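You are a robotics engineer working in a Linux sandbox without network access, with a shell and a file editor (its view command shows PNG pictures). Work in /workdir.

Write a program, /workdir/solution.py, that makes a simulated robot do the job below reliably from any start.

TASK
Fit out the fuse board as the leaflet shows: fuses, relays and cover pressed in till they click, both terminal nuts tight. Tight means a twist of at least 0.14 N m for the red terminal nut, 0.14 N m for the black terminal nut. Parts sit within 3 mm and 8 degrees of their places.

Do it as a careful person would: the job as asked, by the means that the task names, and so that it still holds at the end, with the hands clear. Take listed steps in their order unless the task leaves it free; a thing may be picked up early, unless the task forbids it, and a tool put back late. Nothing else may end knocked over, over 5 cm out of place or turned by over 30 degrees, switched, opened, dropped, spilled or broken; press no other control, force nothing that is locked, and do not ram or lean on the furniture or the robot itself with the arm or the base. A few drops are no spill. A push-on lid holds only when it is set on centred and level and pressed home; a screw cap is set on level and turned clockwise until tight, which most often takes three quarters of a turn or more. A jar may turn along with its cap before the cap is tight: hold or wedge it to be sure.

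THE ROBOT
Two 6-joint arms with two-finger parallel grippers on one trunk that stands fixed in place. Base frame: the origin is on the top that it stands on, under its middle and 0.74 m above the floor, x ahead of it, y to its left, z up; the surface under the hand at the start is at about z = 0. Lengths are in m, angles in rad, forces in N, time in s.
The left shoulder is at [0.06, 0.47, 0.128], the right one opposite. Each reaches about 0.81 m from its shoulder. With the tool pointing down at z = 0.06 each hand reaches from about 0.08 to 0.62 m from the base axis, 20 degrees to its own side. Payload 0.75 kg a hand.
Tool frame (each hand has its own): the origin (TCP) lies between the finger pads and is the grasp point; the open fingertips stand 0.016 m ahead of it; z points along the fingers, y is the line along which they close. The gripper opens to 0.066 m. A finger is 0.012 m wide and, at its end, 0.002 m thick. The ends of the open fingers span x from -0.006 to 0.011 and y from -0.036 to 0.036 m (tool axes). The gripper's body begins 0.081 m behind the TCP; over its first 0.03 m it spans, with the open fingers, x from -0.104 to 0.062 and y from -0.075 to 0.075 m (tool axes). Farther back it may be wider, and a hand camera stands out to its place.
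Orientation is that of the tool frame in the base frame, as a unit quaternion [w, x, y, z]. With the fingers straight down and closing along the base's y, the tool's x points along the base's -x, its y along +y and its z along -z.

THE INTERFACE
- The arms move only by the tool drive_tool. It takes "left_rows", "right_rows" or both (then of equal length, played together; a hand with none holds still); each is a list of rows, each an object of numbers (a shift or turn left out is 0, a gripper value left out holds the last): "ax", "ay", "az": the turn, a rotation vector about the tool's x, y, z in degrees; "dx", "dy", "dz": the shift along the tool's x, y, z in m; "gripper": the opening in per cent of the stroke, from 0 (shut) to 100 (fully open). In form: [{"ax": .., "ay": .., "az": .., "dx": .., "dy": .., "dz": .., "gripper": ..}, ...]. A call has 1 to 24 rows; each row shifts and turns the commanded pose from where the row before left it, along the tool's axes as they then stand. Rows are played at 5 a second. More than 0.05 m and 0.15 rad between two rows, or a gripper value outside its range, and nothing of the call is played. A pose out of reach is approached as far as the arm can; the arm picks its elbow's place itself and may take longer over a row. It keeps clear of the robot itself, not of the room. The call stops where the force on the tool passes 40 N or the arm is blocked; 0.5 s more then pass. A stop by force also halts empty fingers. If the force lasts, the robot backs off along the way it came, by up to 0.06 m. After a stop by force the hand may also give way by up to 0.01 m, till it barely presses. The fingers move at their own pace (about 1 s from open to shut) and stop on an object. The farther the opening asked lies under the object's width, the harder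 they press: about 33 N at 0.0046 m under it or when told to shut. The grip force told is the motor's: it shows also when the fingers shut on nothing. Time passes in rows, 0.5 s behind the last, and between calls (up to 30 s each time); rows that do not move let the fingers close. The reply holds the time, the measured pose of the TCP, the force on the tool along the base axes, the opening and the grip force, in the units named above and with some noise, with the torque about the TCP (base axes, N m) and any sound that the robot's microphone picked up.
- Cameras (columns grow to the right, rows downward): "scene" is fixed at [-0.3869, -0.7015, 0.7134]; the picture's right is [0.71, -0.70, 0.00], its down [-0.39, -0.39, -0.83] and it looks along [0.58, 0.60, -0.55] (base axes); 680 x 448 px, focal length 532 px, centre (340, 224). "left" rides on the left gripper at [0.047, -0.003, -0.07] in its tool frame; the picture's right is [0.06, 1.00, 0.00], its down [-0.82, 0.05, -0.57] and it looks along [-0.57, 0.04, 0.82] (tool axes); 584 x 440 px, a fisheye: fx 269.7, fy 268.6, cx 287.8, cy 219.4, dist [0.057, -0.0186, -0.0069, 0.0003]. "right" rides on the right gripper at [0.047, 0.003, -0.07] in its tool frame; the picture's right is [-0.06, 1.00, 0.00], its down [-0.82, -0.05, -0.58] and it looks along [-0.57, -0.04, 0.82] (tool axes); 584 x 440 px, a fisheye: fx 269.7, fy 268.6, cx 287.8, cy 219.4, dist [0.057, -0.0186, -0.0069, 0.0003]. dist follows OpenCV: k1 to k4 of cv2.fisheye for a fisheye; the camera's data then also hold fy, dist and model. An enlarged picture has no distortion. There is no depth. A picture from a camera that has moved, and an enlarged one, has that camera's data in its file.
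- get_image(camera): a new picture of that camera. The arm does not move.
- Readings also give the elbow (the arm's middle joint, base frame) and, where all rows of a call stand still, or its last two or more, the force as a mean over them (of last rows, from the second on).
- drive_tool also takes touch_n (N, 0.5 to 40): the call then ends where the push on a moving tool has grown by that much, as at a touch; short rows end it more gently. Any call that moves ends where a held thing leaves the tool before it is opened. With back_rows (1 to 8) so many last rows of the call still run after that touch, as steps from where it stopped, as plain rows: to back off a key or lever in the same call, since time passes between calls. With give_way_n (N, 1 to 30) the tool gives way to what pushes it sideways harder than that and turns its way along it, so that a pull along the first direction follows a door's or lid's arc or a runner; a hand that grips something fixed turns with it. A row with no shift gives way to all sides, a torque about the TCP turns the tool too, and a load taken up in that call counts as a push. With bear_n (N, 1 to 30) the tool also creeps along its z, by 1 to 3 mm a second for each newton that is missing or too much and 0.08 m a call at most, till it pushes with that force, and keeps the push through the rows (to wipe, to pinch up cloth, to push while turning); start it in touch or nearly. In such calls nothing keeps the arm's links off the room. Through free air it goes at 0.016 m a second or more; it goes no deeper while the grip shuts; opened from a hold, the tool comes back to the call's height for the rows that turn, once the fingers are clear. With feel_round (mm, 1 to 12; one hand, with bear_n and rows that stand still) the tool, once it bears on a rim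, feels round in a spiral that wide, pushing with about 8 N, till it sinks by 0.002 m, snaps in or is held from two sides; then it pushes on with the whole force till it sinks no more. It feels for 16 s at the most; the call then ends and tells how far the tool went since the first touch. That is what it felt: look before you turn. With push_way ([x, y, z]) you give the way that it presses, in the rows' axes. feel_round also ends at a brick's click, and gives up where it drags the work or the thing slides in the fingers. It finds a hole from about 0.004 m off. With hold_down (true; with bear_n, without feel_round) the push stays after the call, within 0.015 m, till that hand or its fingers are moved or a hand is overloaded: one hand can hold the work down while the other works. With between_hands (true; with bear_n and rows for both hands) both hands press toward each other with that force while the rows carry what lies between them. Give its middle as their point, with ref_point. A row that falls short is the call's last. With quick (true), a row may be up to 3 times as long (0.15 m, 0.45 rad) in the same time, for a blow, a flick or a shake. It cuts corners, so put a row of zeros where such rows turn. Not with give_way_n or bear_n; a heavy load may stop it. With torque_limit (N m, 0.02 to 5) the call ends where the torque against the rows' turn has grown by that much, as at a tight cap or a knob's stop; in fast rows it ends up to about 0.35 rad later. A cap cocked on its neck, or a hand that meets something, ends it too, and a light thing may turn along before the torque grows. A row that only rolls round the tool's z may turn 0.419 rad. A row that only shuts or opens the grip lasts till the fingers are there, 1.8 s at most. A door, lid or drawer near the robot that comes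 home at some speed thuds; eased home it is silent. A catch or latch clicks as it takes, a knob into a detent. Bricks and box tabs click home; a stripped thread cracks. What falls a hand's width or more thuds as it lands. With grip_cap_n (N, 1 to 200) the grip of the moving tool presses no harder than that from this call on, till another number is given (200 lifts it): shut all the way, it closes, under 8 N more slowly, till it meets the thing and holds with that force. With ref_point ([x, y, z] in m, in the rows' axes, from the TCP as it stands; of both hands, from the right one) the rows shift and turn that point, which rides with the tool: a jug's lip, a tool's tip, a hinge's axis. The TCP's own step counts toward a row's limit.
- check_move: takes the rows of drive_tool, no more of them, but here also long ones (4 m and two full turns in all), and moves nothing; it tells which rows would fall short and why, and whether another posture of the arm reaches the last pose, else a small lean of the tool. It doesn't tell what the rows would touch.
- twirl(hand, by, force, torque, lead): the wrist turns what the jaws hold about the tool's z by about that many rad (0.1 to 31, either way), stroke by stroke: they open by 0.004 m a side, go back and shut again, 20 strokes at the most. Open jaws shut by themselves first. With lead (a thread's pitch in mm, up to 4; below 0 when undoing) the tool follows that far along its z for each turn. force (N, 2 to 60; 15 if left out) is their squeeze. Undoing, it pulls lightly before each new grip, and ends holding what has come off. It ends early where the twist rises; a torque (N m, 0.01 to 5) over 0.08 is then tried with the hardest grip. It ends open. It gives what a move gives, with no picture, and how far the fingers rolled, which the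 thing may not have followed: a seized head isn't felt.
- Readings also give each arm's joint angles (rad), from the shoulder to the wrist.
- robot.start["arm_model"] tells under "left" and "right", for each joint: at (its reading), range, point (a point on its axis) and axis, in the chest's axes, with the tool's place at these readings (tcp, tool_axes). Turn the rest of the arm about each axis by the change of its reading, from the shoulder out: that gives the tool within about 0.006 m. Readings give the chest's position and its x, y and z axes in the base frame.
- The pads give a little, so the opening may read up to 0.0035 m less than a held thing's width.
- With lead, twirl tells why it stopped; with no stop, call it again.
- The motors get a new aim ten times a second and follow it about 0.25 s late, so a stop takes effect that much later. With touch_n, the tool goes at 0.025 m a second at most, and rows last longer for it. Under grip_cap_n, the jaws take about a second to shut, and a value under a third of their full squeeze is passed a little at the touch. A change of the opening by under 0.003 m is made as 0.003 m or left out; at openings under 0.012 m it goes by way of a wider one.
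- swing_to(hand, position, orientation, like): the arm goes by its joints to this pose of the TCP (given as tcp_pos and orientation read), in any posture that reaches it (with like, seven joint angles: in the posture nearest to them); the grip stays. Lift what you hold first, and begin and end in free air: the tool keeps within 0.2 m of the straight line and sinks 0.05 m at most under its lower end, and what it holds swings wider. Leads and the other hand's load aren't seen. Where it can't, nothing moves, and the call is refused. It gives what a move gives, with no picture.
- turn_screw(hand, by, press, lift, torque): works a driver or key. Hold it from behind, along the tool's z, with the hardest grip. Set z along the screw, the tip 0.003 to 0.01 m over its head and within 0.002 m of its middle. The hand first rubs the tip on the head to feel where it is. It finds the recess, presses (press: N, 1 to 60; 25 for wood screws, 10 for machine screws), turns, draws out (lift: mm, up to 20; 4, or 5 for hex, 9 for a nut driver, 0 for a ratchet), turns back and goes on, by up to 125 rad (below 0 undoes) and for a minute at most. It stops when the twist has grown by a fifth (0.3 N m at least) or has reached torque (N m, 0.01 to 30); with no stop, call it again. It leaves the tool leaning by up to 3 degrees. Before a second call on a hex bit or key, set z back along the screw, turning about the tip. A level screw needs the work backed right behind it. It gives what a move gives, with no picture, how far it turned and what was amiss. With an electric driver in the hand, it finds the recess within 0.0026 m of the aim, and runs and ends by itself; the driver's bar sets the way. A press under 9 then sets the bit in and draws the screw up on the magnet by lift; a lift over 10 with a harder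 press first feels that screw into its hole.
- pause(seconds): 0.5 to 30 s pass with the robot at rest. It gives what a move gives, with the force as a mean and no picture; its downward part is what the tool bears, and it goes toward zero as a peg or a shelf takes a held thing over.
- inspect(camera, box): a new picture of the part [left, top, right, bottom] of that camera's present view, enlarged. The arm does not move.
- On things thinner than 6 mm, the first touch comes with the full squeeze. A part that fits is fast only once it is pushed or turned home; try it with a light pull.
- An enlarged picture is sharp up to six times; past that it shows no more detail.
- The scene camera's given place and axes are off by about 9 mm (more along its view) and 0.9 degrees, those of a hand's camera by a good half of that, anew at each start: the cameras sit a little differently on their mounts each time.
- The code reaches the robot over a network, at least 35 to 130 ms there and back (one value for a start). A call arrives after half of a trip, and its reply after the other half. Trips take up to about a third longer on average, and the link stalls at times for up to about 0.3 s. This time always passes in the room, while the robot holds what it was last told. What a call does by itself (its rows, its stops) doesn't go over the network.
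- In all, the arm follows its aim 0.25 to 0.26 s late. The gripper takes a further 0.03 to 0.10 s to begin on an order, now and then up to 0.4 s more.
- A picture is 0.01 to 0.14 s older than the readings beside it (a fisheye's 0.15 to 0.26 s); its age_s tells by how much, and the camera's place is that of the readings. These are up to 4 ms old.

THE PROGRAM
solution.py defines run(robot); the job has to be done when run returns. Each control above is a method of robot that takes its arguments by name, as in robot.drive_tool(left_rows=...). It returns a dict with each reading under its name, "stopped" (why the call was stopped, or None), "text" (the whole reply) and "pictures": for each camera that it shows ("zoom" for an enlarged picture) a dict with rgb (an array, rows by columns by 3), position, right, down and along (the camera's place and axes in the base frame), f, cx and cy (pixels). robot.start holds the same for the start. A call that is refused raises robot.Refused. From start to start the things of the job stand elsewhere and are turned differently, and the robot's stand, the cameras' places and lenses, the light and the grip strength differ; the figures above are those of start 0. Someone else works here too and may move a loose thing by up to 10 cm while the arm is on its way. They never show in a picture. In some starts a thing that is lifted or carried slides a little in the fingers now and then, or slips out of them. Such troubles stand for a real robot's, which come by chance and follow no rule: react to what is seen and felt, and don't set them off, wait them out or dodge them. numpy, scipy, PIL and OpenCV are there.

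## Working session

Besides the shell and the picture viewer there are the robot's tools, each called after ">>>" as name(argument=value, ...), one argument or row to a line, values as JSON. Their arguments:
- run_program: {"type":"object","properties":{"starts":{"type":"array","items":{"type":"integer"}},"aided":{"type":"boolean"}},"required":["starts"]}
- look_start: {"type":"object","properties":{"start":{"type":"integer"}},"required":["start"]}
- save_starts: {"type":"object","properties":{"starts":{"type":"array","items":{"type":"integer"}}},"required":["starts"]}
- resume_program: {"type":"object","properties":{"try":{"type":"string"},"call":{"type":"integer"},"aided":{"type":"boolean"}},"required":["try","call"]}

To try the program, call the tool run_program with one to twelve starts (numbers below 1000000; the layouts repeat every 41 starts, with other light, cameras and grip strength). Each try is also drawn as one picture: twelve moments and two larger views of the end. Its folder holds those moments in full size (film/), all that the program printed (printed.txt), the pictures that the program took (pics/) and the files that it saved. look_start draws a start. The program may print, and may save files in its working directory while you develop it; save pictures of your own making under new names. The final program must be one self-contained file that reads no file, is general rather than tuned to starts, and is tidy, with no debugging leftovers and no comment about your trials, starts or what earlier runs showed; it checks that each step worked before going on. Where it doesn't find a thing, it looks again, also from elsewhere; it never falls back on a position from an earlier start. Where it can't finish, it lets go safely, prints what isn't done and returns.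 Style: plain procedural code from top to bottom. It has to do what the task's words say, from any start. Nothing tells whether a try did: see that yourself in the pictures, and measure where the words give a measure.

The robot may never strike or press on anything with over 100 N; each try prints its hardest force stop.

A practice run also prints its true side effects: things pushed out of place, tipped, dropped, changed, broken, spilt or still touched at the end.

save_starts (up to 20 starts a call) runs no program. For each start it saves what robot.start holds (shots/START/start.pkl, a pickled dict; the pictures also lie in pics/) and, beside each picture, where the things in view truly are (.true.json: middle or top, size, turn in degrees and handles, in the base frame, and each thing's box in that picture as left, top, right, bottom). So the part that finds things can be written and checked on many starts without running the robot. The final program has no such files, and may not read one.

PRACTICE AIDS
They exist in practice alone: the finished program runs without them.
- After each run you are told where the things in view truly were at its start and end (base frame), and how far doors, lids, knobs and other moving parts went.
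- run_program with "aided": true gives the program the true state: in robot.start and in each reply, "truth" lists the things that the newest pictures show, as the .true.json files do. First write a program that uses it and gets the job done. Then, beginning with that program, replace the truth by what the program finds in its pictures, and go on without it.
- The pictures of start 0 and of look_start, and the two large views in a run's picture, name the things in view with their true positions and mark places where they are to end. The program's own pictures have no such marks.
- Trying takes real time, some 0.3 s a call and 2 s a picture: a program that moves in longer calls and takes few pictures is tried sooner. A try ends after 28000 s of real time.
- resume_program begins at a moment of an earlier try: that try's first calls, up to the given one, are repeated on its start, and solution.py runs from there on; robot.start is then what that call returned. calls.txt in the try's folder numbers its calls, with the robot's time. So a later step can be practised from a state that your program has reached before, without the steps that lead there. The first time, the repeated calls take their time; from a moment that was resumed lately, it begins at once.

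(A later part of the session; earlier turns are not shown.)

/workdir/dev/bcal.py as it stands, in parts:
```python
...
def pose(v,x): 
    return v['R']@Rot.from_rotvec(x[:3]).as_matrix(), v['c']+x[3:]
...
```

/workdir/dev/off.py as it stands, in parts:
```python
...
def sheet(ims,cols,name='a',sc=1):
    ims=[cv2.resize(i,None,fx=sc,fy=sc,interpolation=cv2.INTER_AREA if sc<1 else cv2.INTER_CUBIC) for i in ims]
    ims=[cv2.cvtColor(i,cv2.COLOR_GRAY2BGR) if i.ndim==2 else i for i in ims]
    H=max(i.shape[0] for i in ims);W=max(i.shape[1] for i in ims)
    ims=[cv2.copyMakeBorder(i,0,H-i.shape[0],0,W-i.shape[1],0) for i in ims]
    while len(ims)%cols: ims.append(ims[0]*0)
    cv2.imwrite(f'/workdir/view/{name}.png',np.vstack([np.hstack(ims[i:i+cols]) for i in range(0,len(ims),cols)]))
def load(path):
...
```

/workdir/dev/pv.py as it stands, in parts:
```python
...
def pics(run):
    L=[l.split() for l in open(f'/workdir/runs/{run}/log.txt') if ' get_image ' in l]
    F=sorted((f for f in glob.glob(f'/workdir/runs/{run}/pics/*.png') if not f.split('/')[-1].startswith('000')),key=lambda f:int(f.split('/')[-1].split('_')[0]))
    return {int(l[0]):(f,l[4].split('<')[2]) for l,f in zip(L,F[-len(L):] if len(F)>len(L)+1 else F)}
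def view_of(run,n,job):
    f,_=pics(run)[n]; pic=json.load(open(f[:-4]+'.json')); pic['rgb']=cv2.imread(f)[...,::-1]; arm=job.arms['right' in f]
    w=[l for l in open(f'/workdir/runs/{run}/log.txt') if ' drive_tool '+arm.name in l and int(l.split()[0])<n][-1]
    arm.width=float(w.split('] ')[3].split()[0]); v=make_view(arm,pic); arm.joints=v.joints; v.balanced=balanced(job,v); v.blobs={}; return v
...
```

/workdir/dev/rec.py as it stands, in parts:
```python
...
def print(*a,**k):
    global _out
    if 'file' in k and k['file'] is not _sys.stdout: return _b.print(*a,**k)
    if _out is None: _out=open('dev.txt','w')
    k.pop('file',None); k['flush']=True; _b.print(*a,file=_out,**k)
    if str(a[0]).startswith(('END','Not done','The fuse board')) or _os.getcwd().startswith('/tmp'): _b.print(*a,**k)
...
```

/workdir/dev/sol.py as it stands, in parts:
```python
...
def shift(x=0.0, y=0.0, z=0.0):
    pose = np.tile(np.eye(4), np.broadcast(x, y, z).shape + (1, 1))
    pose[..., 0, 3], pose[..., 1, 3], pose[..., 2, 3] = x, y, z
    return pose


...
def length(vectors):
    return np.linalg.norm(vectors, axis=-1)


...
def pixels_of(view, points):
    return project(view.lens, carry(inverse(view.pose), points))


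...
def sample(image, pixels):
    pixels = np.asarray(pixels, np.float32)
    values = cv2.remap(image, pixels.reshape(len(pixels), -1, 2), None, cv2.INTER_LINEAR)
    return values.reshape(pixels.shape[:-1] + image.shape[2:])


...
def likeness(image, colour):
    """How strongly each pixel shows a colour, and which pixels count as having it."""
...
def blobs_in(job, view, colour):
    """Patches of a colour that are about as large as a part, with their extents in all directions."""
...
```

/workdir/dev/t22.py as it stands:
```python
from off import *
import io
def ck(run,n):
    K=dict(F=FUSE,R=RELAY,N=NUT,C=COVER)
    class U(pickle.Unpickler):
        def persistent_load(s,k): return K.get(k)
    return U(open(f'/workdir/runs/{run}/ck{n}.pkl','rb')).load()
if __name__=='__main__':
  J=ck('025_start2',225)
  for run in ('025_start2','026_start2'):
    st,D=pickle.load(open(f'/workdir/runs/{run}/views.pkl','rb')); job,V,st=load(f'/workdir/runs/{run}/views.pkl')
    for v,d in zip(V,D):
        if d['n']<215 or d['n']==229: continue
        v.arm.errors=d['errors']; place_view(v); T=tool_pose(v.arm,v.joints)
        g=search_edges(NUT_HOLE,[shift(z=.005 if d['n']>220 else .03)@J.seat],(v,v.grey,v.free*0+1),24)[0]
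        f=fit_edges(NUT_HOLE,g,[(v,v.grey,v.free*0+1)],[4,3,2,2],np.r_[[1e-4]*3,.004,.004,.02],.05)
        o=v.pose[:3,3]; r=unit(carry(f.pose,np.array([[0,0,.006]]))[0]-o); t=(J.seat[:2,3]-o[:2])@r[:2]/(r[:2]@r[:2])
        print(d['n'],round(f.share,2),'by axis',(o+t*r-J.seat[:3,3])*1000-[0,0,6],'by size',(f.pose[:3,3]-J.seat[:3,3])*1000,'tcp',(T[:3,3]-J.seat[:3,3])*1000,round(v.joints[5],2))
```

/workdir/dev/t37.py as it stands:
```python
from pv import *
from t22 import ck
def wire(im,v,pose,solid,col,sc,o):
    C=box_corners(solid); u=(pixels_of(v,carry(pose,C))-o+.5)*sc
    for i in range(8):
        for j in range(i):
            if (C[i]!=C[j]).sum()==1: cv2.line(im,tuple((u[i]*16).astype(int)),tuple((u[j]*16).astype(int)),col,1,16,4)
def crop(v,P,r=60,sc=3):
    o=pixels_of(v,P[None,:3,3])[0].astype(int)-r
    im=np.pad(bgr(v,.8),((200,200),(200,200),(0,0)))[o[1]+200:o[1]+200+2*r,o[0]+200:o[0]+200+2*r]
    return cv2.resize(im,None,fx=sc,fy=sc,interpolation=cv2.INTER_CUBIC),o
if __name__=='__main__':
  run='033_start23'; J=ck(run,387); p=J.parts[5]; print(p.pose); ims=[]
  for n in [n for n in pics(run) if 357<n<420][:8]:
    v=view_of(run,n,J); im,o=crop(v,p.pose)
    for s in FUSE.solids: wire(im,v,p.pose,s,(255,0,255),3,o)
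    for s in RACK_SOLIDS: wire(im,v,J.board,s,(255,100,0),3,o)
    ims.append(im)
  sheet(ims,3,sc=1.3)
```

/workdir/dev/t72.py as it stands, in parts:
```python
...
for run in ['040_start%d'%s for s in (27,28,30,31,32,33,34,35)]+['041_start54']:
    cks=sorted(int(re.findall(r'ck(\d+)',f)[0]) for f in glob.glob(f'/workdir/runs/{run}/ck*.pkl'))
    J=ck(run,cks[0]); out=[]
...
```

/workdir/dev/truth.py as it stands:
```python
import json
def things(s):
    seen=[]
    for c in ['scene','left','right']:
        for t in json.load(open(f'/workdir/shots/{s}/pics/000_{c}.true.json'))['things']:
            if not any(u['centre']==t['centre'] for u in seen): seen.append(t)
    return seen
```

View /workdir/view/a.png

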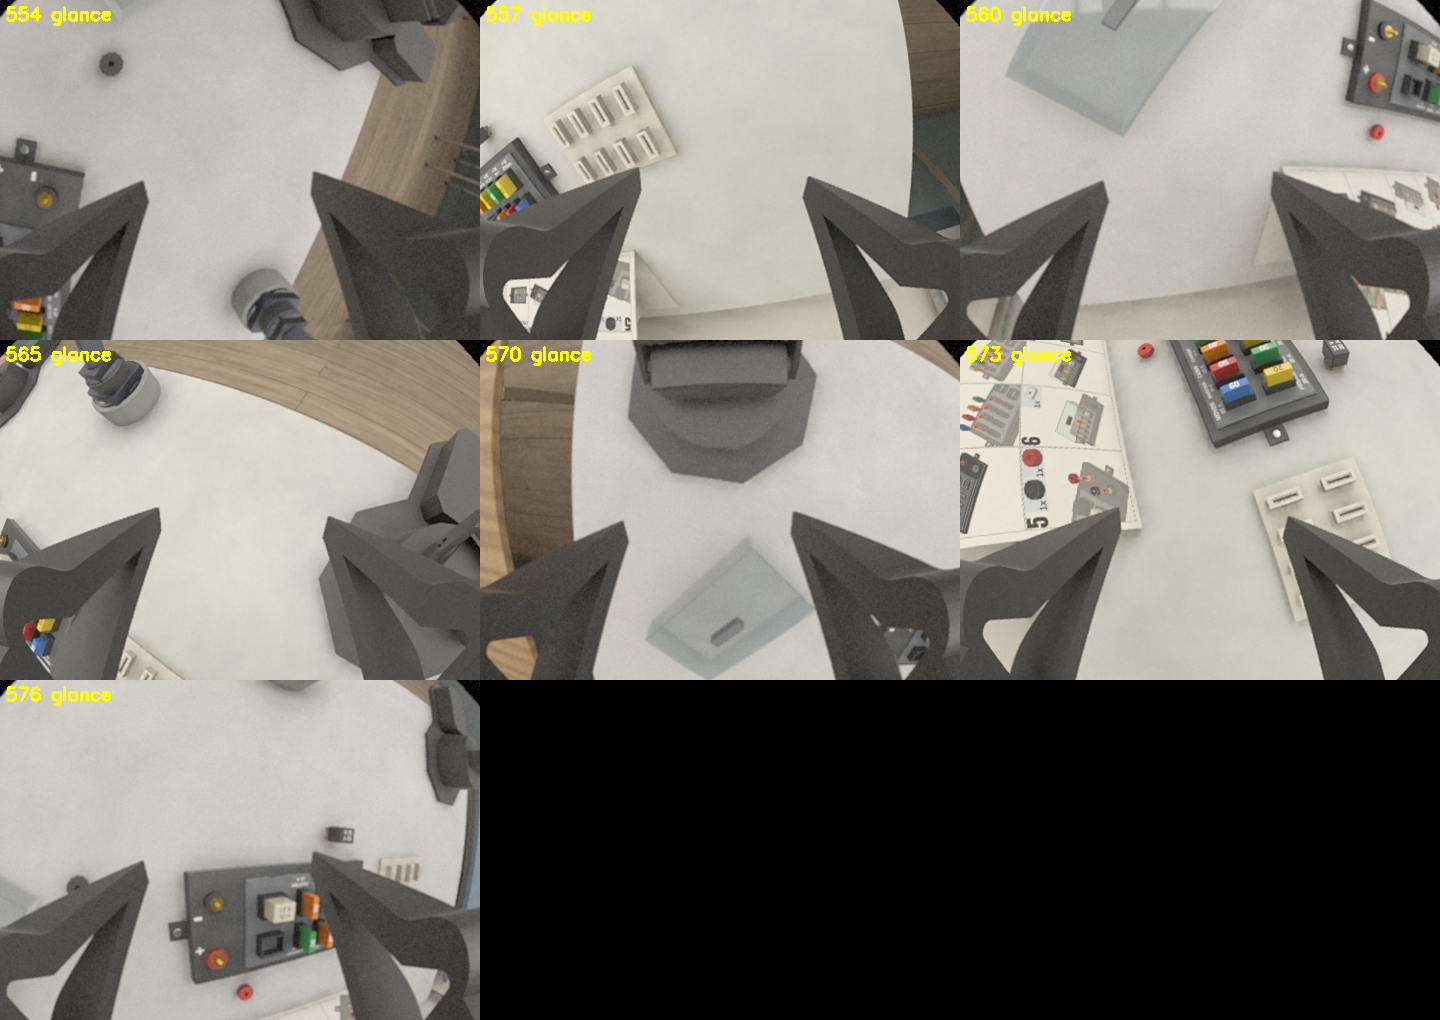

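```bash
cd /workdir/dev; cat t57.py; cat > t73.py <<'E'
from t37 import *
import glob,re
run='042_start119'
for c in sorted(int(re.findall(r'ck(\d+)',f)[0]) for f in glob.glob(f'/workdir/runs/{run}/ck*.pkl')):
    J=ck(run,c); print(c,[None if J.parts[i].pose is None else J.parts[i].pose[:3,3]*1000 for i in (9,10)])
J=ck(run,552); pos=np.array([.249,.079,.023]); ims=[]; B=[]
for n,(f,tag) in pics(run).items():
    if tag!='glance': continue
    v=view_of(run,n,J); px=pixels_of(v,pos[None])
    if sample(v.free,px)[0]<.9 or length(v.pose[:3,3]-pos)>.5: continue
    b=[b for b in blobs_in(J,v,'black') if length(np.cross(b.ray,pos-b.spot))<.02]
    s,m=likeness(v.balanced,'black'); x,y=px[0].astype(int); w=s[y-5:y+6,x-5:x+6]
    print(n,round(length(v.pose[:3,3]-pos),2),len(b),np.percentile(w,[50,85]))
    im,o=crop(v,shift(*pos),30,3); cv2.putText(im,f'{n} {len(b)}',(3,16),0,.55,(0,255,255),2); ims.append(im)
sheet(ims,8)
E
timeout 500 python3 t73.py
```

```text
from t54 import *
for run in sys.argv[1:]:
    J,V=first_views(run); B=[b for v in V for b in blobs_in(J,v,'black')]; out=[]; t=time.time()
    for g in group_blobs(B):
        f=identify(J,'black',g); out.append((len(g),f and (f.kind.name[:5],round(float(f.misfit),2),(f.pose[:3,3]*1000).round(1).tolist(),round(float(np.arctan2(f.pose[1,0],f.pose[0,0])/DEG%180)))))
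    s=int(run.split('start')[1])
    print(run,len(V),len(B),*out,round(time.time()-t,1),'\n     ',[(t['name'],t['centre'],t.get('turn')) for t in truth.things(s) if 'black' in t['name'] or 'relay' in t['name']],flush=True)
26 [array([252.7 ,  80.72,  23.  ]), array([ 297.82, -256.06,   10.  ])]
86 [array([254.97,  78.62,  23.  ]), array([ 297.82, -256.06,   10.  ])]
124 [array([253.99,  81.17,  23.  ]), array([ 297.82, -256.06,   10.  ])]
182 [array([253.99,  81.17,  23.  ]), array([ 297.82, -256.06,   10.  ])]
251 [array([253.99,  81.17,  23.  ]), array([ 297.82, -256.06,   10.  ])]
361 [array([253.99,  81.17,  23.  ]), array([ 297.82, -256.06,   10.  ])]
415 [array([253.99,  81.17,  23.  ]), array([ 297.82, -256.06,   10.  ])]
480 [array([253.99,  81.17,  23.  ]), array([ 297.82, -256.06,   10.  ])]
527 [array([253.99,  81.17,  23.  ]), array([ 297.82, -256.06,   10.  ])]
552 [None, array([256.47,  81.64,  10.  ])]
638 [None, array([256.47,  81.64,  10.  ])]
3 0.33 1 [0.8  1.11]
6 0.29 1 [0.94 1.87]
8 0.22 1 [0.56 0.91]
11 0.24 1 [1.11 1.73]
17 0.37 1 [0.87 1.25]
20 0.33 1 [1.59 1.99]
22 0.18 1 [0.57 1.14]
30 0.1 1 [1.76 1.84]
57 0.17 1 [1.36 1.49]
59 0.21 1 [1.51 1.53]
88 0.13 1 [1.28 1.33]
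90 0.17 1 [1.58 1.62]
126 0.29 1 [2.04 2.12]
145 0.33 1 [1.87 1.94]
257 0.29 1 [1.62 1.68]
388 0.32 1 [2.   2.08]
419 0.25 1 [1.57 1.59]
531 0.21 2 [1.42 1.49]
557 0.49 1 [0.93 1.53]
573 0.38 1 [0.74 1.11]
576 0.4 1 [1.31 1.66]
597 0.48 1 [1.5 1.7]
603 0.3 1 [0.56 0.88]
632 0.44 1 [1.76 1.96]
636 0.44 1 [1.15 1.54]
648 0.37 1 [1.07 1.42]
660 0.28 1 [0.81 1.3 ]
672 0.46 1 [1.21 1.49]
674 0.33 1 [0.59 0.97]
680 0.47 1 [1.51 1.62]
685 0.35 1 [1.38 1.44]
710 0.45 1 [1.45 1.5 ]
717 0.46 1 [1.35 1.69]
```

View /workdir/view/a.png

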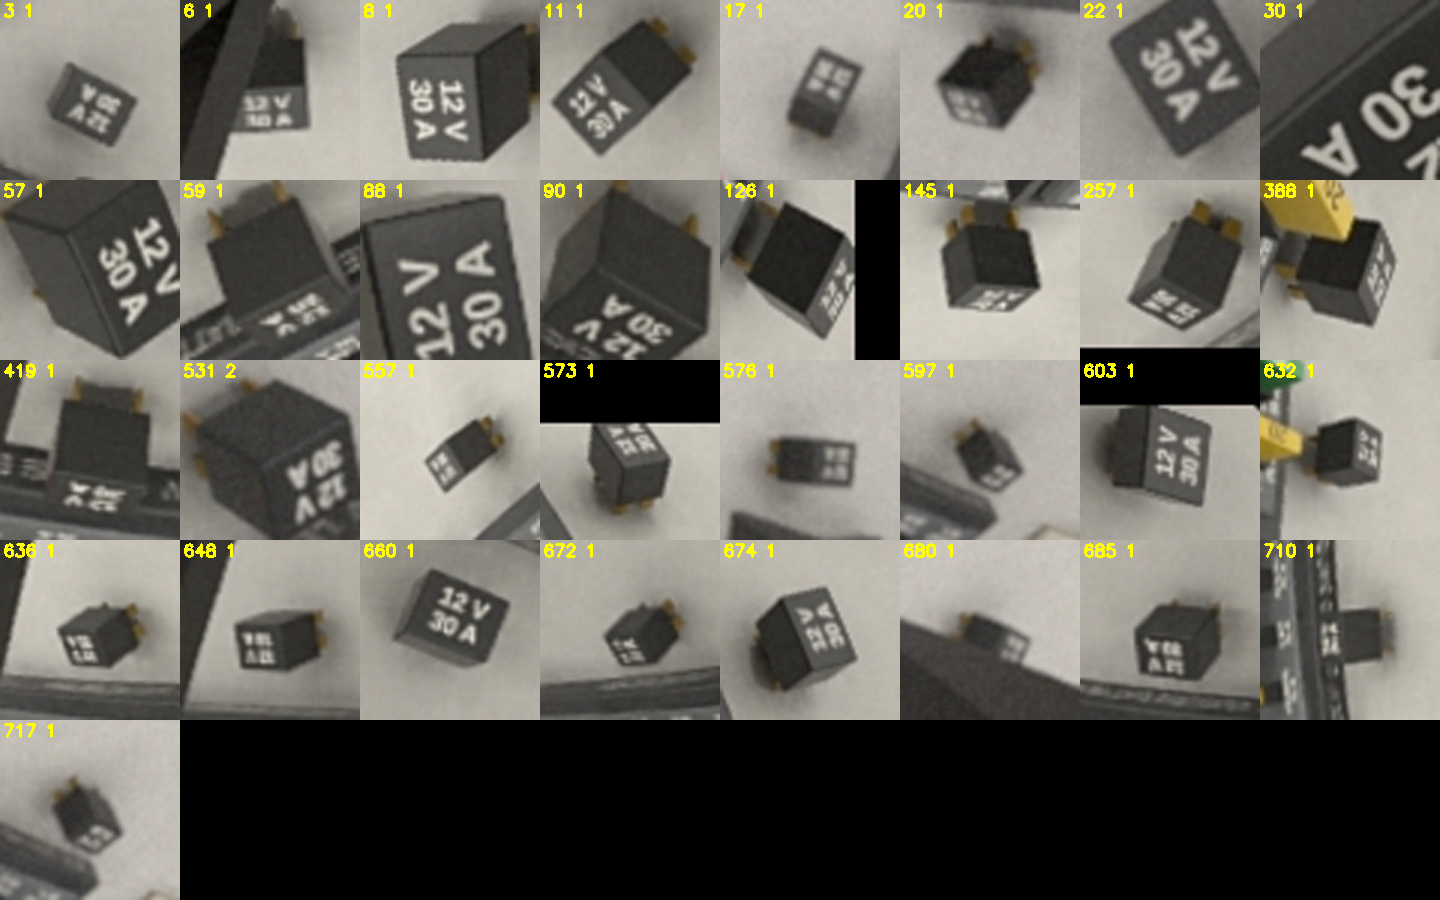

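```bash
cd /workdir/dev; sed -n 345,368p ../runs/042_start120/log.txt | cut -c1-520; python3 - <<'E'
import pickle,numpy as np
np.set_printoptions(precision=3,suppress=True,linewidth=200)
M=pickle.load(open('/workdir/runs/042_start120/moves.pkl','rb'))
for m in M:
    if 352<=m['n']<=360: print(m['n'],m['arm'],m['who'],m['ok'],'\n j0',m['j0'],'\n aims',m['aims'],'\n j1',m['j1'])
E
```

```text
345 614.2 drive_tool left set_fingers<let_go<fit_part<g<<lambda><persist {'left_rows': 1, 'grip_cap_n': 200} [0.2837, 0.0358, 0.0617] [0.1, 0.7, 0.8] [0.02, -0.14, 0.11] 0.0349 []
346 616.2 drive_tool left g<glide<rise<let_go {'left_rows': 6} [0.2842, 0.037, 0.1006] [3.5, -3.9, -0.4] [0.08, 0.03, -0.17] 0.0349 []
347 621.7 drive_tool left g<travel<press_with_fingertips<g {'left_rows': 24} [0.2851, 0.0161, 0.1181] [-5.3, 9.6, -2.5] [-0.18, 0.01, 0.01] 0.0349 []
348 622.9 drive_tool left g<travel<press_with_fingertips<g {'left_rows': 3} [0.2856, 0.0158, 0.1187] [0.6, -1.5, -0.5] [0.12, 0.03, 0.01] 0.0349 []
349 624.1 drive_tool left set_fingers<press_with_fingertips<g<fit_part<g<<lambda> {'left_rows': 1, 'grip_cap_n': 200} [0.2856, 0.0157, 0.1188] [-0.8, 0.6, -0.4] [0.02, 0.07, 0.0] 0.0098 []
350 625.7 drive_tool left g<glide<press_with_fingertips<g {'left_rows': 5} [0.2856, 0.0151, 0.0859] [3.3, -6.5, 2.0] [0.13, 0.1, 0.07] 0.0098 []
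351 627.6 drive_tool left g<press_home<g<press_with_fingertips<g {'left_rows': 7} [0.2852, 0.0149, 0.0776] [1.7, -5.0, 13.0] [0.22, 0.04, -0.02] 0.0098 []
352 628.7 drive_tool left g<press_home<g<press_with_fingertips<g {'left_rows': 2} [0.2852, 0.0148, 0.0748] [-0.6, 0.9, 16.1] [-0.02, -0.01, 0.01] 0.0098 ['heard: snap']
353 629.7 drive_tool left g<press_home<g<press_with_fingertips<g {'left_rows': 2} [0.2853, 0.0146, 0.0749] [0.7, -1.6, 2.5] [0.16, 0.08, -0.02] 0.0098 []
354 631.5 drive_tool left g<glide<rise<press_with_fingertips {'left_rows': 6} [0.2858, 0.0155, 0.1148] [-3.0, 5.5, -2.2] [-0.15, -0.07, -0.01] 0.0098 []
355 633.8 drive_tool left g<travel<glance<look_at {'left_rows': 8} [0.1072, 0.1251, 0.0668] [1.5, -4.4, -0.1] [0.18, 0.01, -0.03] 0.066 []
356 633.8 get_image left look<look<glance<look_at<examine<g {'camera': 'left'}     
357 639.7 drive_tool left g<travel<glance<look_at {'left_rows': 23} [0.0027, 0.1385, 0.1937] [-0.1, -1.1, 2.3] [0.04, 0.12, -0.01] 0.066 ["left hand out of reach, approached as far as the arm can: row 18 (row 18: the arm would meet the robot's body; short by 0.026 m and 0.087 rad)"]
358 640.6 drive_tool left g<travel<glance<look_at {'left_rows': 6} [0.0028, 0.1385, 0.1935] [0.3, -1.1, 3.4] [0.09, 0.08, 0.02] 0.066 ["left hand out of reach, approached as far as the arm can: row 1 (row 1: the arm would meet the robot's body; short by 0.044 m and 0.122 rad)"]
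359 641.6 drive_tool left g<travel<glance<look_at {'left_rows': 6} [0.0028, 0.1386, 0.1934] [0.1, 0.1, 2.7] [0.04, 0.06, -0.01] 0.066 ["left hand out of reach, approached as far as the arm can: row 1 (row 1: the arm would meet the robot's body; short by 0.043 m and 0.122 rad)"]
360 642.5 drive_tool left g<travel<glance<look_at {'left_rows': 6} [0.0029, 0.1387, 0.1932] [-0.1, -0.7, 2.4] [0.07, 0.09, 0.0] 0.066 ["left hand out of reach, approached as far as the arm can: row 1 (row 1: the arm would meet the robot's body; short by 0.043 m and 0.122 rad)"]
361 643.4 drive_tool left g<travel<glance<look_at {'left_rows': 6} [0.003, 0.1387, 0.193] [1.0, -0.2, 2.2] [0.05, 0.12, -0.01] 0.066 ["left hand out of reach, approached as far as the arm can: row 1 (row 1: the arm would meet the robot's body; short by 0.041 m and 0.122 rad)"]
362 644.3 drive_tool left g<travel<glance<look_at {'left_rows': 6} [0.003, 0.1388, 0.1929] [0.1, -0.7, 1.5] [0.11, 0.08, -0.01] 0.066 ["left hand out of reach, approached as far as the arm can: row 1 (row 1: the arm would meet the robot's body; short by 0.041 m and 0.122 rad)"]
363 645.2 drive_tool left g<travel<glance<look_at {'left_rows': 6} [0.003, 0.1388, 0.1927] [0.3, -0.1, 1.3] [0.07, 0.11, 0.02] 0.066 ["left hand out of reach, approached as far as the arm can: row 1 (row 1: the arm would meet the robot's body; short by 0.043 m and 0.122 rad)"]
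364 646.1 drive_tool left g<travel<glance<look_at {'left_rows': 6} [0.0031, 0.1389, 0.1926] [-0.1, 0.4, 1.4] [0.03, 0.06, 0.01] 0.066 ["left hand out of reach, approached as far as the arm can: row 1 (row 1: the arm would meet the robot's body; short by 0.044 m and 0.122 rad)"]
365 647.0 drive_tool left g<travel<glance<look_at {'left_rows': 6} [0.0031, 0.1389, 0.1925] [0.4, 0.1, 2.0] [0.04, 0.07, 0.01] 0.066 ["left hand out of reach, approached as far as the arm can: row 1 (row 1: the arm would meet the robot's body; short by 0.039 m and 0.122 rad)"]
366 647.9 drive_tool left g<travel<glance<look_at {'left_rows': 6} [0.003, 0.1389, 0.1925] [0.4, 0.7, 1.4] [0.04, 0.05, 0.01] 0.066 ["left hand out of reach, approached as far as the arm can: row 1 (row 1: the arm would meet the robot's body; short by 0.045 m and 0.122 rad)"]
367 652.4 drive_tool left g<travel<<lambda><persist {'left_rows': 19} [0.268, 0.4449, 0.3859] [1.3, 0.8, 0.9] [-0.05, 0.08, -0.08] 0.066 []
368 653.7 drive_tool right g<travel<<lambda><persist {'right_rows': 3} [0.2693, -0.4451, 0.3915] [1.3, 0.0, 3.5] [-0.06, 0.19, 0.02] 0.0098 []
352 left ['press_home', 'g', 'press_with_fingertips', 'g'] True 
 j0 [-1.118  0.57   1.239  0.018  1.314  0.411] 
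 aims [[-1.116  0.605  1.262  0.017  1.311  0.416]
 [-1.116  0.605  1.262  0.017  1.311  0.416]] 
 j1 [-1.118  0.574  1.241  0.018  1.309  0.412]
353 left ['press_home', 'g', 'press_with_fingertips', 'g'] True 
 j0 [-1.118  0.574  1.241  0.018  1.309  0.412] 
 aims [[-1.118  0.574  1.241  0.018  1.309  0.412]] 
 j1 [-1.119  0.574  1.241  0.02   1.308  0.41 ]
354 left ['follow', 'glide', 'rise', 'press_with_fingertips'] True 
 j0 [-1.119  0.574  1.241  0.02   1.308  0.41 ] 
 aims [[-1.119  0.552  1.215  0.02   1.338  0.41 ]
 [-1.119  0.544  1.195  0.02   1.367  0.41 ]
 [-1.12   0.537  1.172  0.02   1.396  0.41 ]
 [-1.12   0.532  1.148  0.02   1.425  0.41 ]
 [-1.12   0.532  1.148  0.02   1.425  0.41 ]
 [-1.119  0.545  1.154  0.02   1.424  0.41 ]] 
 j1 [-1.119  0.549  1.148  0.023  1.434  0.412]
355 left ['follow', 'travel', 'glance', 'look_at'] True 
 j0 [-1.119  0.549  1.148  0.023  1.434  0.412] 
 aims [[-1.291  0.505  1.526 -0.228  1.727  0.239]
 [-1.304  0.501  1.556 -0.248  1.751  0.226]
 [-1.304  0.501  1.556 -0.248  1.751  0.226]
 [-1.302  0.514  1.55  -0.246  1.749  0.227]] 
 j1 [-1.302  0.512  1.544 -0.237  1.744  0.221]
357 left ['follow', 'travel', 'glance', 'look_at'] False 
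 j0 [-1.302  0.512  1.544 -0.237  1.744  0.221] 
 aims [[-1.284  0.549  1.413 -0.231  1.847  0.208]
 [-1.543 -0.326  1.266  0.172  1.649  0.051]
 [-2.048 -0.101  1.719  0.541  1.678 -0.37 ]
 [-2.048  0.471  1.719  0.541  1.678 -0.37 ]
 [-2.048  0.501  1.719  0.541  1.678 -0.37 ]
 [-2.048  0.501  1.719  0.541  1.678 -0.37 ]
 [-2.046  0.489  1.713  0.539  1.676 -0.369]] 
 j1 [-2.052  0.095  1.7    0.544  1.687 -0.372]
358 left ['follow', 'travel', 'glance', 'look_at'] False 
 j0 [-2.052  0.095  1.7    0.544  1.687 -0.372] 
 aims [[-2.045  0.471  1.718  0.537  1.675 -0.368]
 [-2.044  0.501  1.719  0.537  1.674 -0.368]
 [-2.044  0.501  1.719  0.537  1.674 -0.368]
 [-2.046  0.489  1.713  0.539  1.676 -0.369]] 
 j1 [-2.053  0.095  1.701  0.546  1.686 -0.375]
359 left ['follow', 'travel', 'glance', 'look_at'] False 
 j0 [-2.053  0.095  1.701  0.546  1.686 -0.375] 
 aims [[-2.045  0.471  1.718  0.537  1.675 -0.368]
 [-2.044  0.501  1.719  0.537  1.674 -0.368]
 [-2.044  0.501  1.719  0.537  1.674 -0.368]
 [-2.046  0.489  1.713  0.539  1.676 -0.369]] 
 j1 [-2.053  0.095  1.702  0.546  1.686 -0.375]
360 left ['follow', 'travel', 'glance', 'look_at'] False 
 j0 [-2.053  0.095  1.702  0.546  1.686 -0.375] 
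 aims [[-2.045  0.471  1.718  0.537  1.675 -0.368]
 [-2.044  0.501  1.719  0.537  1.674 -0.368]
 [-2.044  0.501  1.719  0.537  1.674 -0.368]
 [-2.046  0.489  1.713  0.539  1.676 -0.369]] 
 j1 [-2.052  0.096  1.701  0.544  1.687 -0.373]
```

```bash
cd /workdir/dev; grep -A40 "PART 4" ../runs/042_start87/dev.txt | cut -c1-200 | head -40; sed -n 214,262p ../runs/042_start87/log.txt | grep -v check_move | cut -c1-330
```

```text
PART 4 yellow fuse 214@414
  exam 222@431 (array([250.01, 163.28,  30.73]), 'zaxis', array([-0.1 ,  0.03,  0.99]), 'sure', 0.05, 'flat', False)
  stage [-127.29    0.    127.29  175.    150.      4.5 ] cpu 3
  pick 246@431 left cost 5.7 [  0.   130.01   0.    -9.59   0.    13.92] 0.041
Setback with the yellow fuse: the left arm was stopped: stopped in row 3 (left hand): the force on the tool passed its limit at 40 N (the readings are from after the stop); the commanded pose is now t
  RECOVER 257@453
Could not put the yellow fuse back: the left arm was stopped: stopped in row 5 (left hand): the held thing left the tool; the commanded pose is now the measured one.
  RECOVER 258@455
CK 260 
PART 4 yellow fuse 260@458
  search 266@467 55 missing []
  exam 276@488 (array([250.48, 164.16,  31.13]), 'zaxis', array([0.01, 0.02, 1.  ]), 'sure', 0.01, 'flat', False)
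  stage [  1.25  -0.4  -45.89 175.   100.    26.76] cpu 14
  pick 341@488 left cost 1.3 [ 104.1  -104.1    37.89    0.      6.85    1.17] 0.021
Setback with the yellow fuse: the left arm was stopped: stopped in row 4 (left hand): the force on the tool passed its limit at 43 N (the readings are from after the stop); the commanded pose is now t
  RECOVER 351@527
Could not put the yellow fuse back: the left arm was stopped: stopped in row 4 (left hand): the force on the tool passed its limit at 40 N (the readings are from after the stop); the commanded pose is
  RECOVER 352@528
Could not put the yellow fuse back: the left arm was stopped: stopped in row 4 (left hand): the force on the tool passed its limit at 44 N (the readings are from after the stop); the commanded pose is
  RECOVER 353@529
Could not put the yellow fuse back: the left arm was stopped: stopped in row 4 (left hand): the force on the tool passed its limit at 44 N (the readings are from after the stop); the commanded pose is
  RECOVER 354@530
Could not put the yellow fuse back: the left arm was stopped: stopped in row 4 (left hand): the force on the tool passed its limit at 40 N (the readings are from after the stop); the commanded pose is
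  RECOVER 355@532
Could not put the yellow fuse back: the left arm was stopped: stopped in row 4 (left hand): the force on the tool passed its limit at 40 N (the readings are from after the stop); the commanded pose is
  RECOVER 356@533
Could not put the yellow fuse back: the left arm was stopped: stopped in row 4 (left hand): the force on the tool passed its limit at 40 N (the readings are from after the stop); the commanded pose is
  RECOVER 357@534
Could not put the yellow fuse back: the left arm was stopped: stopped in row 5 (left hand): the force on the tool passed its limit at 40 N (the readings are from after the stop); the commanded pose is
  RECOVER 358@536
Could not put the yellow fuse back: the left arm was stopped: stopped in row 4 (left hand): the force on the tool passed its limit at 40 N (the readings are from after the stop); the commanded pose is
  RECOVER 359@537
Could not put the yellow fuse back: the left arm was stopped: stopped in row 5 (left hand): the force on the tool passed its limit at 40 N (the readings are from after the stop); the commanded pose is
  RECOVER 360@539
Could not put the yellow fuse back: the left arm was stopped: stopped in row 4 (left hand): the held thing left the tool; the commanded pose is now the measured one.
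  RECOVER 361@541
Not done: the yellow fuse, the green fuse, the yellow fuse, the orange fuse, the cream relay, the black relay, the black terminal nut, the red terminal nut, the clear cover.
END t 544.5 calls 364 pics 61 {'thud': 0, 'pop': 0, 'crack': 0, 'left the tool': 2, 'snap': 4} setbacks 2 MB 275 cpu 116
214 413.5 drive_tool left g<glide<rise<let_go {'left_rows': 6} [0.3332, -0.0282, 0.0897] [-0.3, 0.9, -2.5] [-0.15, -0.08, 0.09] 0.0347 []
215 416.8 drive_tool left g<travel<glance<look_at {'left_rows': 12} [0.1809, 0.0936, 0.0705] [-0.2, -0.5, -1.1] [0.07, 0.14, -0.02] 0.066 []
216 416.8 get_image left look<look<glance<look_at<examine<g {'camera': 'left'}     
217 419.7 drive_tool left g<travel<glance<look_at {'left_rows': 10} [0.1426, 0.0791, 0.0821] [1.0, -3.7, 0.6] [0.17, 0.03, -0.04] 0.066 []
218 419.7 get_image left look<look<glance<look_at<examine<g {'camera': 'left'}     
219 424.7 drive_tool left g<travel<glance<look_at {'left_rows': 10} [0.2689, 0.1559, 0.1078] [0.1, -0.7, -1.2] [0.08, 0.0, -0.01] 0.066 []
220 424.7 get_image left look<look<glance<look_at<examine<g {'camera': 'left'}     
221 431.3 drive_tool left g<travel<glance<look_at {'left_rows': 17} [0.2961, 0.1678, 0.0979] [5.4, -4.5, 0.5] [0.13, 0.1, -0.09] 0.066 []
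222 431.3 get_image left look<look<glance<look_at<examine<g {'camera': 'left'}     
248 442.4 drive_tool left g<travel<pick_up<g {'left_rows': 24} [0.3248, 0.1998, 0.1399] [3.6, -5.2, -2.5] [-0.02, -0.04, 0.19] 0.0408 []
249 444.6 drive_tool left g<travel<pick_up<g {'left_rows': 8} [0.2266, 0.1876, 0.0717] [-0.8, -1.4, -4.1] [-0.14, -0.17, 0.04] 0.0408 []
250 444.6 get_image left look<look<refit_standing<pick_up<g<fetch {'camera': 'left'}     
251 446.2 drive_tool left g<glide<pick_up<g {'left_rows': 4} [0.2374, 0.176, 0.0591] [0.3, 1.1, -4.0] [-0.08, -0.16, -0.01] 0.0408 []
252 447.4 drive_tool left g<glide<pick_up<g {'left_rows': 3} [0.2435, 0.1702, 0.0558] [0.4, 0.9, -2.0] [-0.11, -0.15, 0.02] 0.0408 []
253 448.6 drive_tool left g<glide<pick_up<g {'left_rows': 3} [0.2454, 0.1658, 0.0494] [0.2, 0.9, -0.4] [0.1, 0.14, -0.09] 0.0408 []
254 449.8 drive_tool left g<glide<pick_up<g {'left_rows': 3} [0.2456, 0.1653, 0.0506] [-0.2, 1.8, -0.9] [-0.07, -0.14, 0.04] 0.0408 []
255 451.0 drive_tool left g<glide<pick_up<g {'left_rows': 3} [0.2457, 0.1655, 0.0507] [-0.5, -2.7, -5.0] [-0.07, -0.17, 0.07] 0.0408 []
256 452.0 drive_tool left set_fingers<pick_up<g<fetch<fit_part<g {'left_rows': 1, 'grip_cap_n': 200} [0.2457, 0.1656, 0.0508] [1.8, -3.1, -0.5] [0.01, 0.06, 0.04] 0.0279 []
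257 453.1 drive_tool left g<glide<rise<pick_up {'left_rows': 7} [0.2453, 0.1673, 0.0539] [-7.2, 9.0, 11.7] [0.19, 0.25, 0.1] 0.0279 ['stopped in row 3 (left hand): the force on the tool passed its limit at 40 N (the readings are from after the stop); the commanded pose is now the measured one']
258 454.9 drive_tool left g<glide<rise<free_hands {'left_rows': 6} [0.247, 0.1699, 0.0785] [0.2, 1.7, -0.8] [-0.02, -0.05, -0.01] 0.0 ['stopped in row 5 (left hand): the held thing left the tool; the commanded pose is now the measured one']
259 456.3 drive_tool left set_fingers<free_hands<g<persist<run<run {'left_rows': 1, 'grip_cap_n': 200} [0.2469, 0.1695, 0.0789] [0.1, 1.1, 1.4] [0.03, 0.18, -0.06] 0.0405 []
260 458.1 drive_tool left g<glide<rise<free_hands {'left_rows': 6} [0.2472, 0.1729, 0.1064] [0.4, 1.7, -0.4] [0.03, 0.07, -0.1] 0.0405 []
```

```bash
cd /workdir/dev; cat > t74.py <<'E'
from t37 import *
run='042_start87'; ims=[]
for c,ns in ((214,[216,218,220,222,250]),(260,[n for n in pics(run) if 260<n<360])):
    J=ck(run,c); P=shift(.248,.166,.026)
    for n in ns:
        v=view_of(run,n,J)
        if length(v.pose[:3,3]-P[:3,3])>.25: continue
        im,o=crop(v,P,66,3); cv2.putText(im,f'{n}',(3,16),0,.55,(0,255,255),2); ims.append(im)
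sheet(ims,4)
E
python3 t74.py; sed -n 340,364p ../runs/042_start87/log.txt | grep -v check_move | cut -c1-200; ls -d ../runs/*start5 ../runs/*start46; grep -n "yellow" ../shots/5/*scene*.true.json | head; python3 -c "
import truth
for t in truth.things(5):
    if 'yellow' in t['name'] or 'rack' in t['name']: print(t)"
```

```text
342 514.6 drive_tool left g<travel<pick_up<g {'left_rows': 24} [0.2328, 0.1953, 0.0919] [1.0, -1.5, 2.2] [0.16, 0.08, -0.09] 0.0207 []
343 518.0 drive_tool left g<travel<pick_up<g {'left_rows': 14} [0.2651, 0.1913, 0.055] [0.2, -0.3, -2.5] [-0.05, -0.14, 0.13] 0.0207 []
344 518.0 get_image left look<look<refit_standing<pick_up<g<fetch {'camera': 'left'}     
345 519.6 drive_tool left g<glide<pick_up<g {'left_rows': 4} [0.2566, 0.181, 0.0449] [-3.2, 1.7, -0.3] [0.09, -0.22, 0.08] 0.0207 []
346 520.8 drive_tool left g<glide<pick_up<g {'left_rows': 3} [0.2535, 0.1778, 0.0359] [-1.4, 0.8, -0.4] [-0.03, -0.07, 0.05] 0.0207 []
347 522.0 drive_tool left g<glide<pick_up<g {'left_rows': 3} [0.2499, 0.1732, 0.0303] [-1.1, -0.5, -1.0] [0.02, -0.01, -0.07] 0.0207 []
348 523.2 drive_tool left g<glide<pick_up<g {'left_rows': 3} [0.25, 0.1731, 0.0317] [1.6, 0.1, -2.9] [-0.02, 0.02, 0.02] 0.0207 []
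349 524.4 drive_tool left g<glide<pick_up<g {'left_rows': 3} [0.2495, 0.1735, 0.0322] [3.4, -1.1, -1.6] [0.04, 0.15, -0.17] 0.0207 []
350 525.4 drive_tool left set_fingers<pick_up<g<fetch<fit_part<g {'left_rows': 1, 'grip_cap_n': 200} [0.2496, 0.1738, 0.0322] [1.6, -0.6, -0.4] [-0.04, 0.1, -0.09] 0.0078 []
351 526.6 drive_tool left g<glide<rise<pick_up {'left_rows': 6} [0.2502, 0.1742, 0.0337] [2.5, -0.4, 2.3] [0.07, 0.03, -0.09] 0.0078 ['stopped in row 4 (left hand): the force on the tool passed its li
352 528.0 drive_tool left g<glide<rise<free_hands {'left_rows': 5} [0.2506, 0.1745, 0.0347] [0.7, 0.3, 2.7] [0.02, -0.05, -0.01] 0.0082 ['stopped in row 4 (left hand): the force on the tool passed its
353 529.2 drive_tool left g<glide<rise<free_hands {'left_rows': 5} [0.2515, 0.1749, 0.0362] [2.6, 0.7, 2.7] [0.03, 0.02, -0.04] 0.0082 ['stopped in row 4 (left hand): the force on the tool passed its 
354 530.5 drive_tool left g<glide<rise<free_hands {'left_rows': 5} [0.2522, 0.1753, 0.0375] [1.0, 1.0, 3.8] [-0.03, -0.13, 0.02] 0.0082 ['stopped in row 4 (left hand): the force on the tool passed its
355 531.9 drive_tool left g<glide<rise<free_hands {'left_rows': 5} [0.2528, 0.1758, 0.0399] [2.3, 0.5, 6.0] [0.01, 0.01, 0.0] 0.0082 ['stopped in row 4 (left hand): the force on the tool passed its li
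356 533.2 drive_tool left g<glide<rise<free_hands {'left_rows': 5} [0.2538, 0.1762, 0.0416] [3.8, 1.3, 5.2] [-0.03, -0.09, -0.02] 0.0085 ['stopped in row 4 (left hand): the force on the tool passed it
357 534.5 drive_tool left g<glide<rise<free_hands {'left_rows': 5} [0.2549, 0.1772, 0.0446] [3.1, 1.6, 8.3] [-0.03, -0.07, -0.04] 0.0088 ['stopped in row 4 (left hand): the force on the tool passed it
358 535.9 drive_tool left g<glide<rise<free_hands {'left_rows': 5} [0.2559, 0.1777, 0.0466] [1.7, 0.8, 4.2] [-0.04, -0.11, 0.06] 0.0088 ['stopped in row 5 (left hand): the force on the tool passed its
359 537.3 drive_tool left g<glide<rise<free_hands {'left_rows': 5} [0.2565, 0.1784, 0.0488] [1.7, 1.2, 5.1] [0.03, -0.14, 0.14] 0.0092 ['stopped in row 4 (left hand): the force on the tool passed its 
360 538.9 drive_tool left g<glide<rise<free_hands {'left_rows': 5} [0.2597, 0.1796, 0.0586] [-1.4, 1.7, 2.5] [0.02, 0.07, -0.08] 0.0075 ['stopped in row 5 (left hand): the force on the tool passed its
361 540.6 drive_tool left g<glide<rise<free_hands {'left_rows': 5} [0.2589, 0.1814, 0.0838] [-0.7, 1.8, 0.2] [0.0, 0.08, -0.02] 0.0 ['stopped in row 4 (left hand): the held thing left the tool; the co
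362 541.6 drive_tool left set_fingers<free_hands<g<persist<run<run {'left_rows': 1, 'grip_cap_n': 200} [0.2589, 0.1814, 0.0838] [1.8, -1.0, 0.1] [0.04, 0.11, -0.02] 0.0211 []
363 543.2 drive_tool left g<glide<rise<free_hands {'left_rows': 5} [0.2587, 0.1821, 0.1124] [-0.7, 1.8, -0.1] [0.06, 0.15, -0.1] 0.0211 []
364 544.5 drive_tool right g<travel<<lambda><persist {'right_rows': 3} [0.2699, -0.4444, 0.3906] [0.8, 1.7, -1.5] [0.01, -0.14, -0.06] 0.0105 []
../runs/014_start5
../runs/029_start5
{'name': 'yellow fuse', 'centre': [0.248, 0.166, 0.026], 'size': [0.009, 0.029, 0.034], 'yaw': 135.0, 'tilt': 0, 'foot_top_z': [0.009, 0.043], 'box': [309, 192, 316, 208]}
{'name': 'yellow fuse', 'centre': [0.128, 0.095, 0.005], 'size': [0.009, 0.029, 0.034], 'yaw': 116.0, 'tilt': 90, 'foot_top_z': [0.0, 0.009], 'box': [275, 234, 292, 247]}ls: cannot access '../runs/*start46': No such file or directory
grep: ../shots/5/*scene*.true.json: No such file or directory
```

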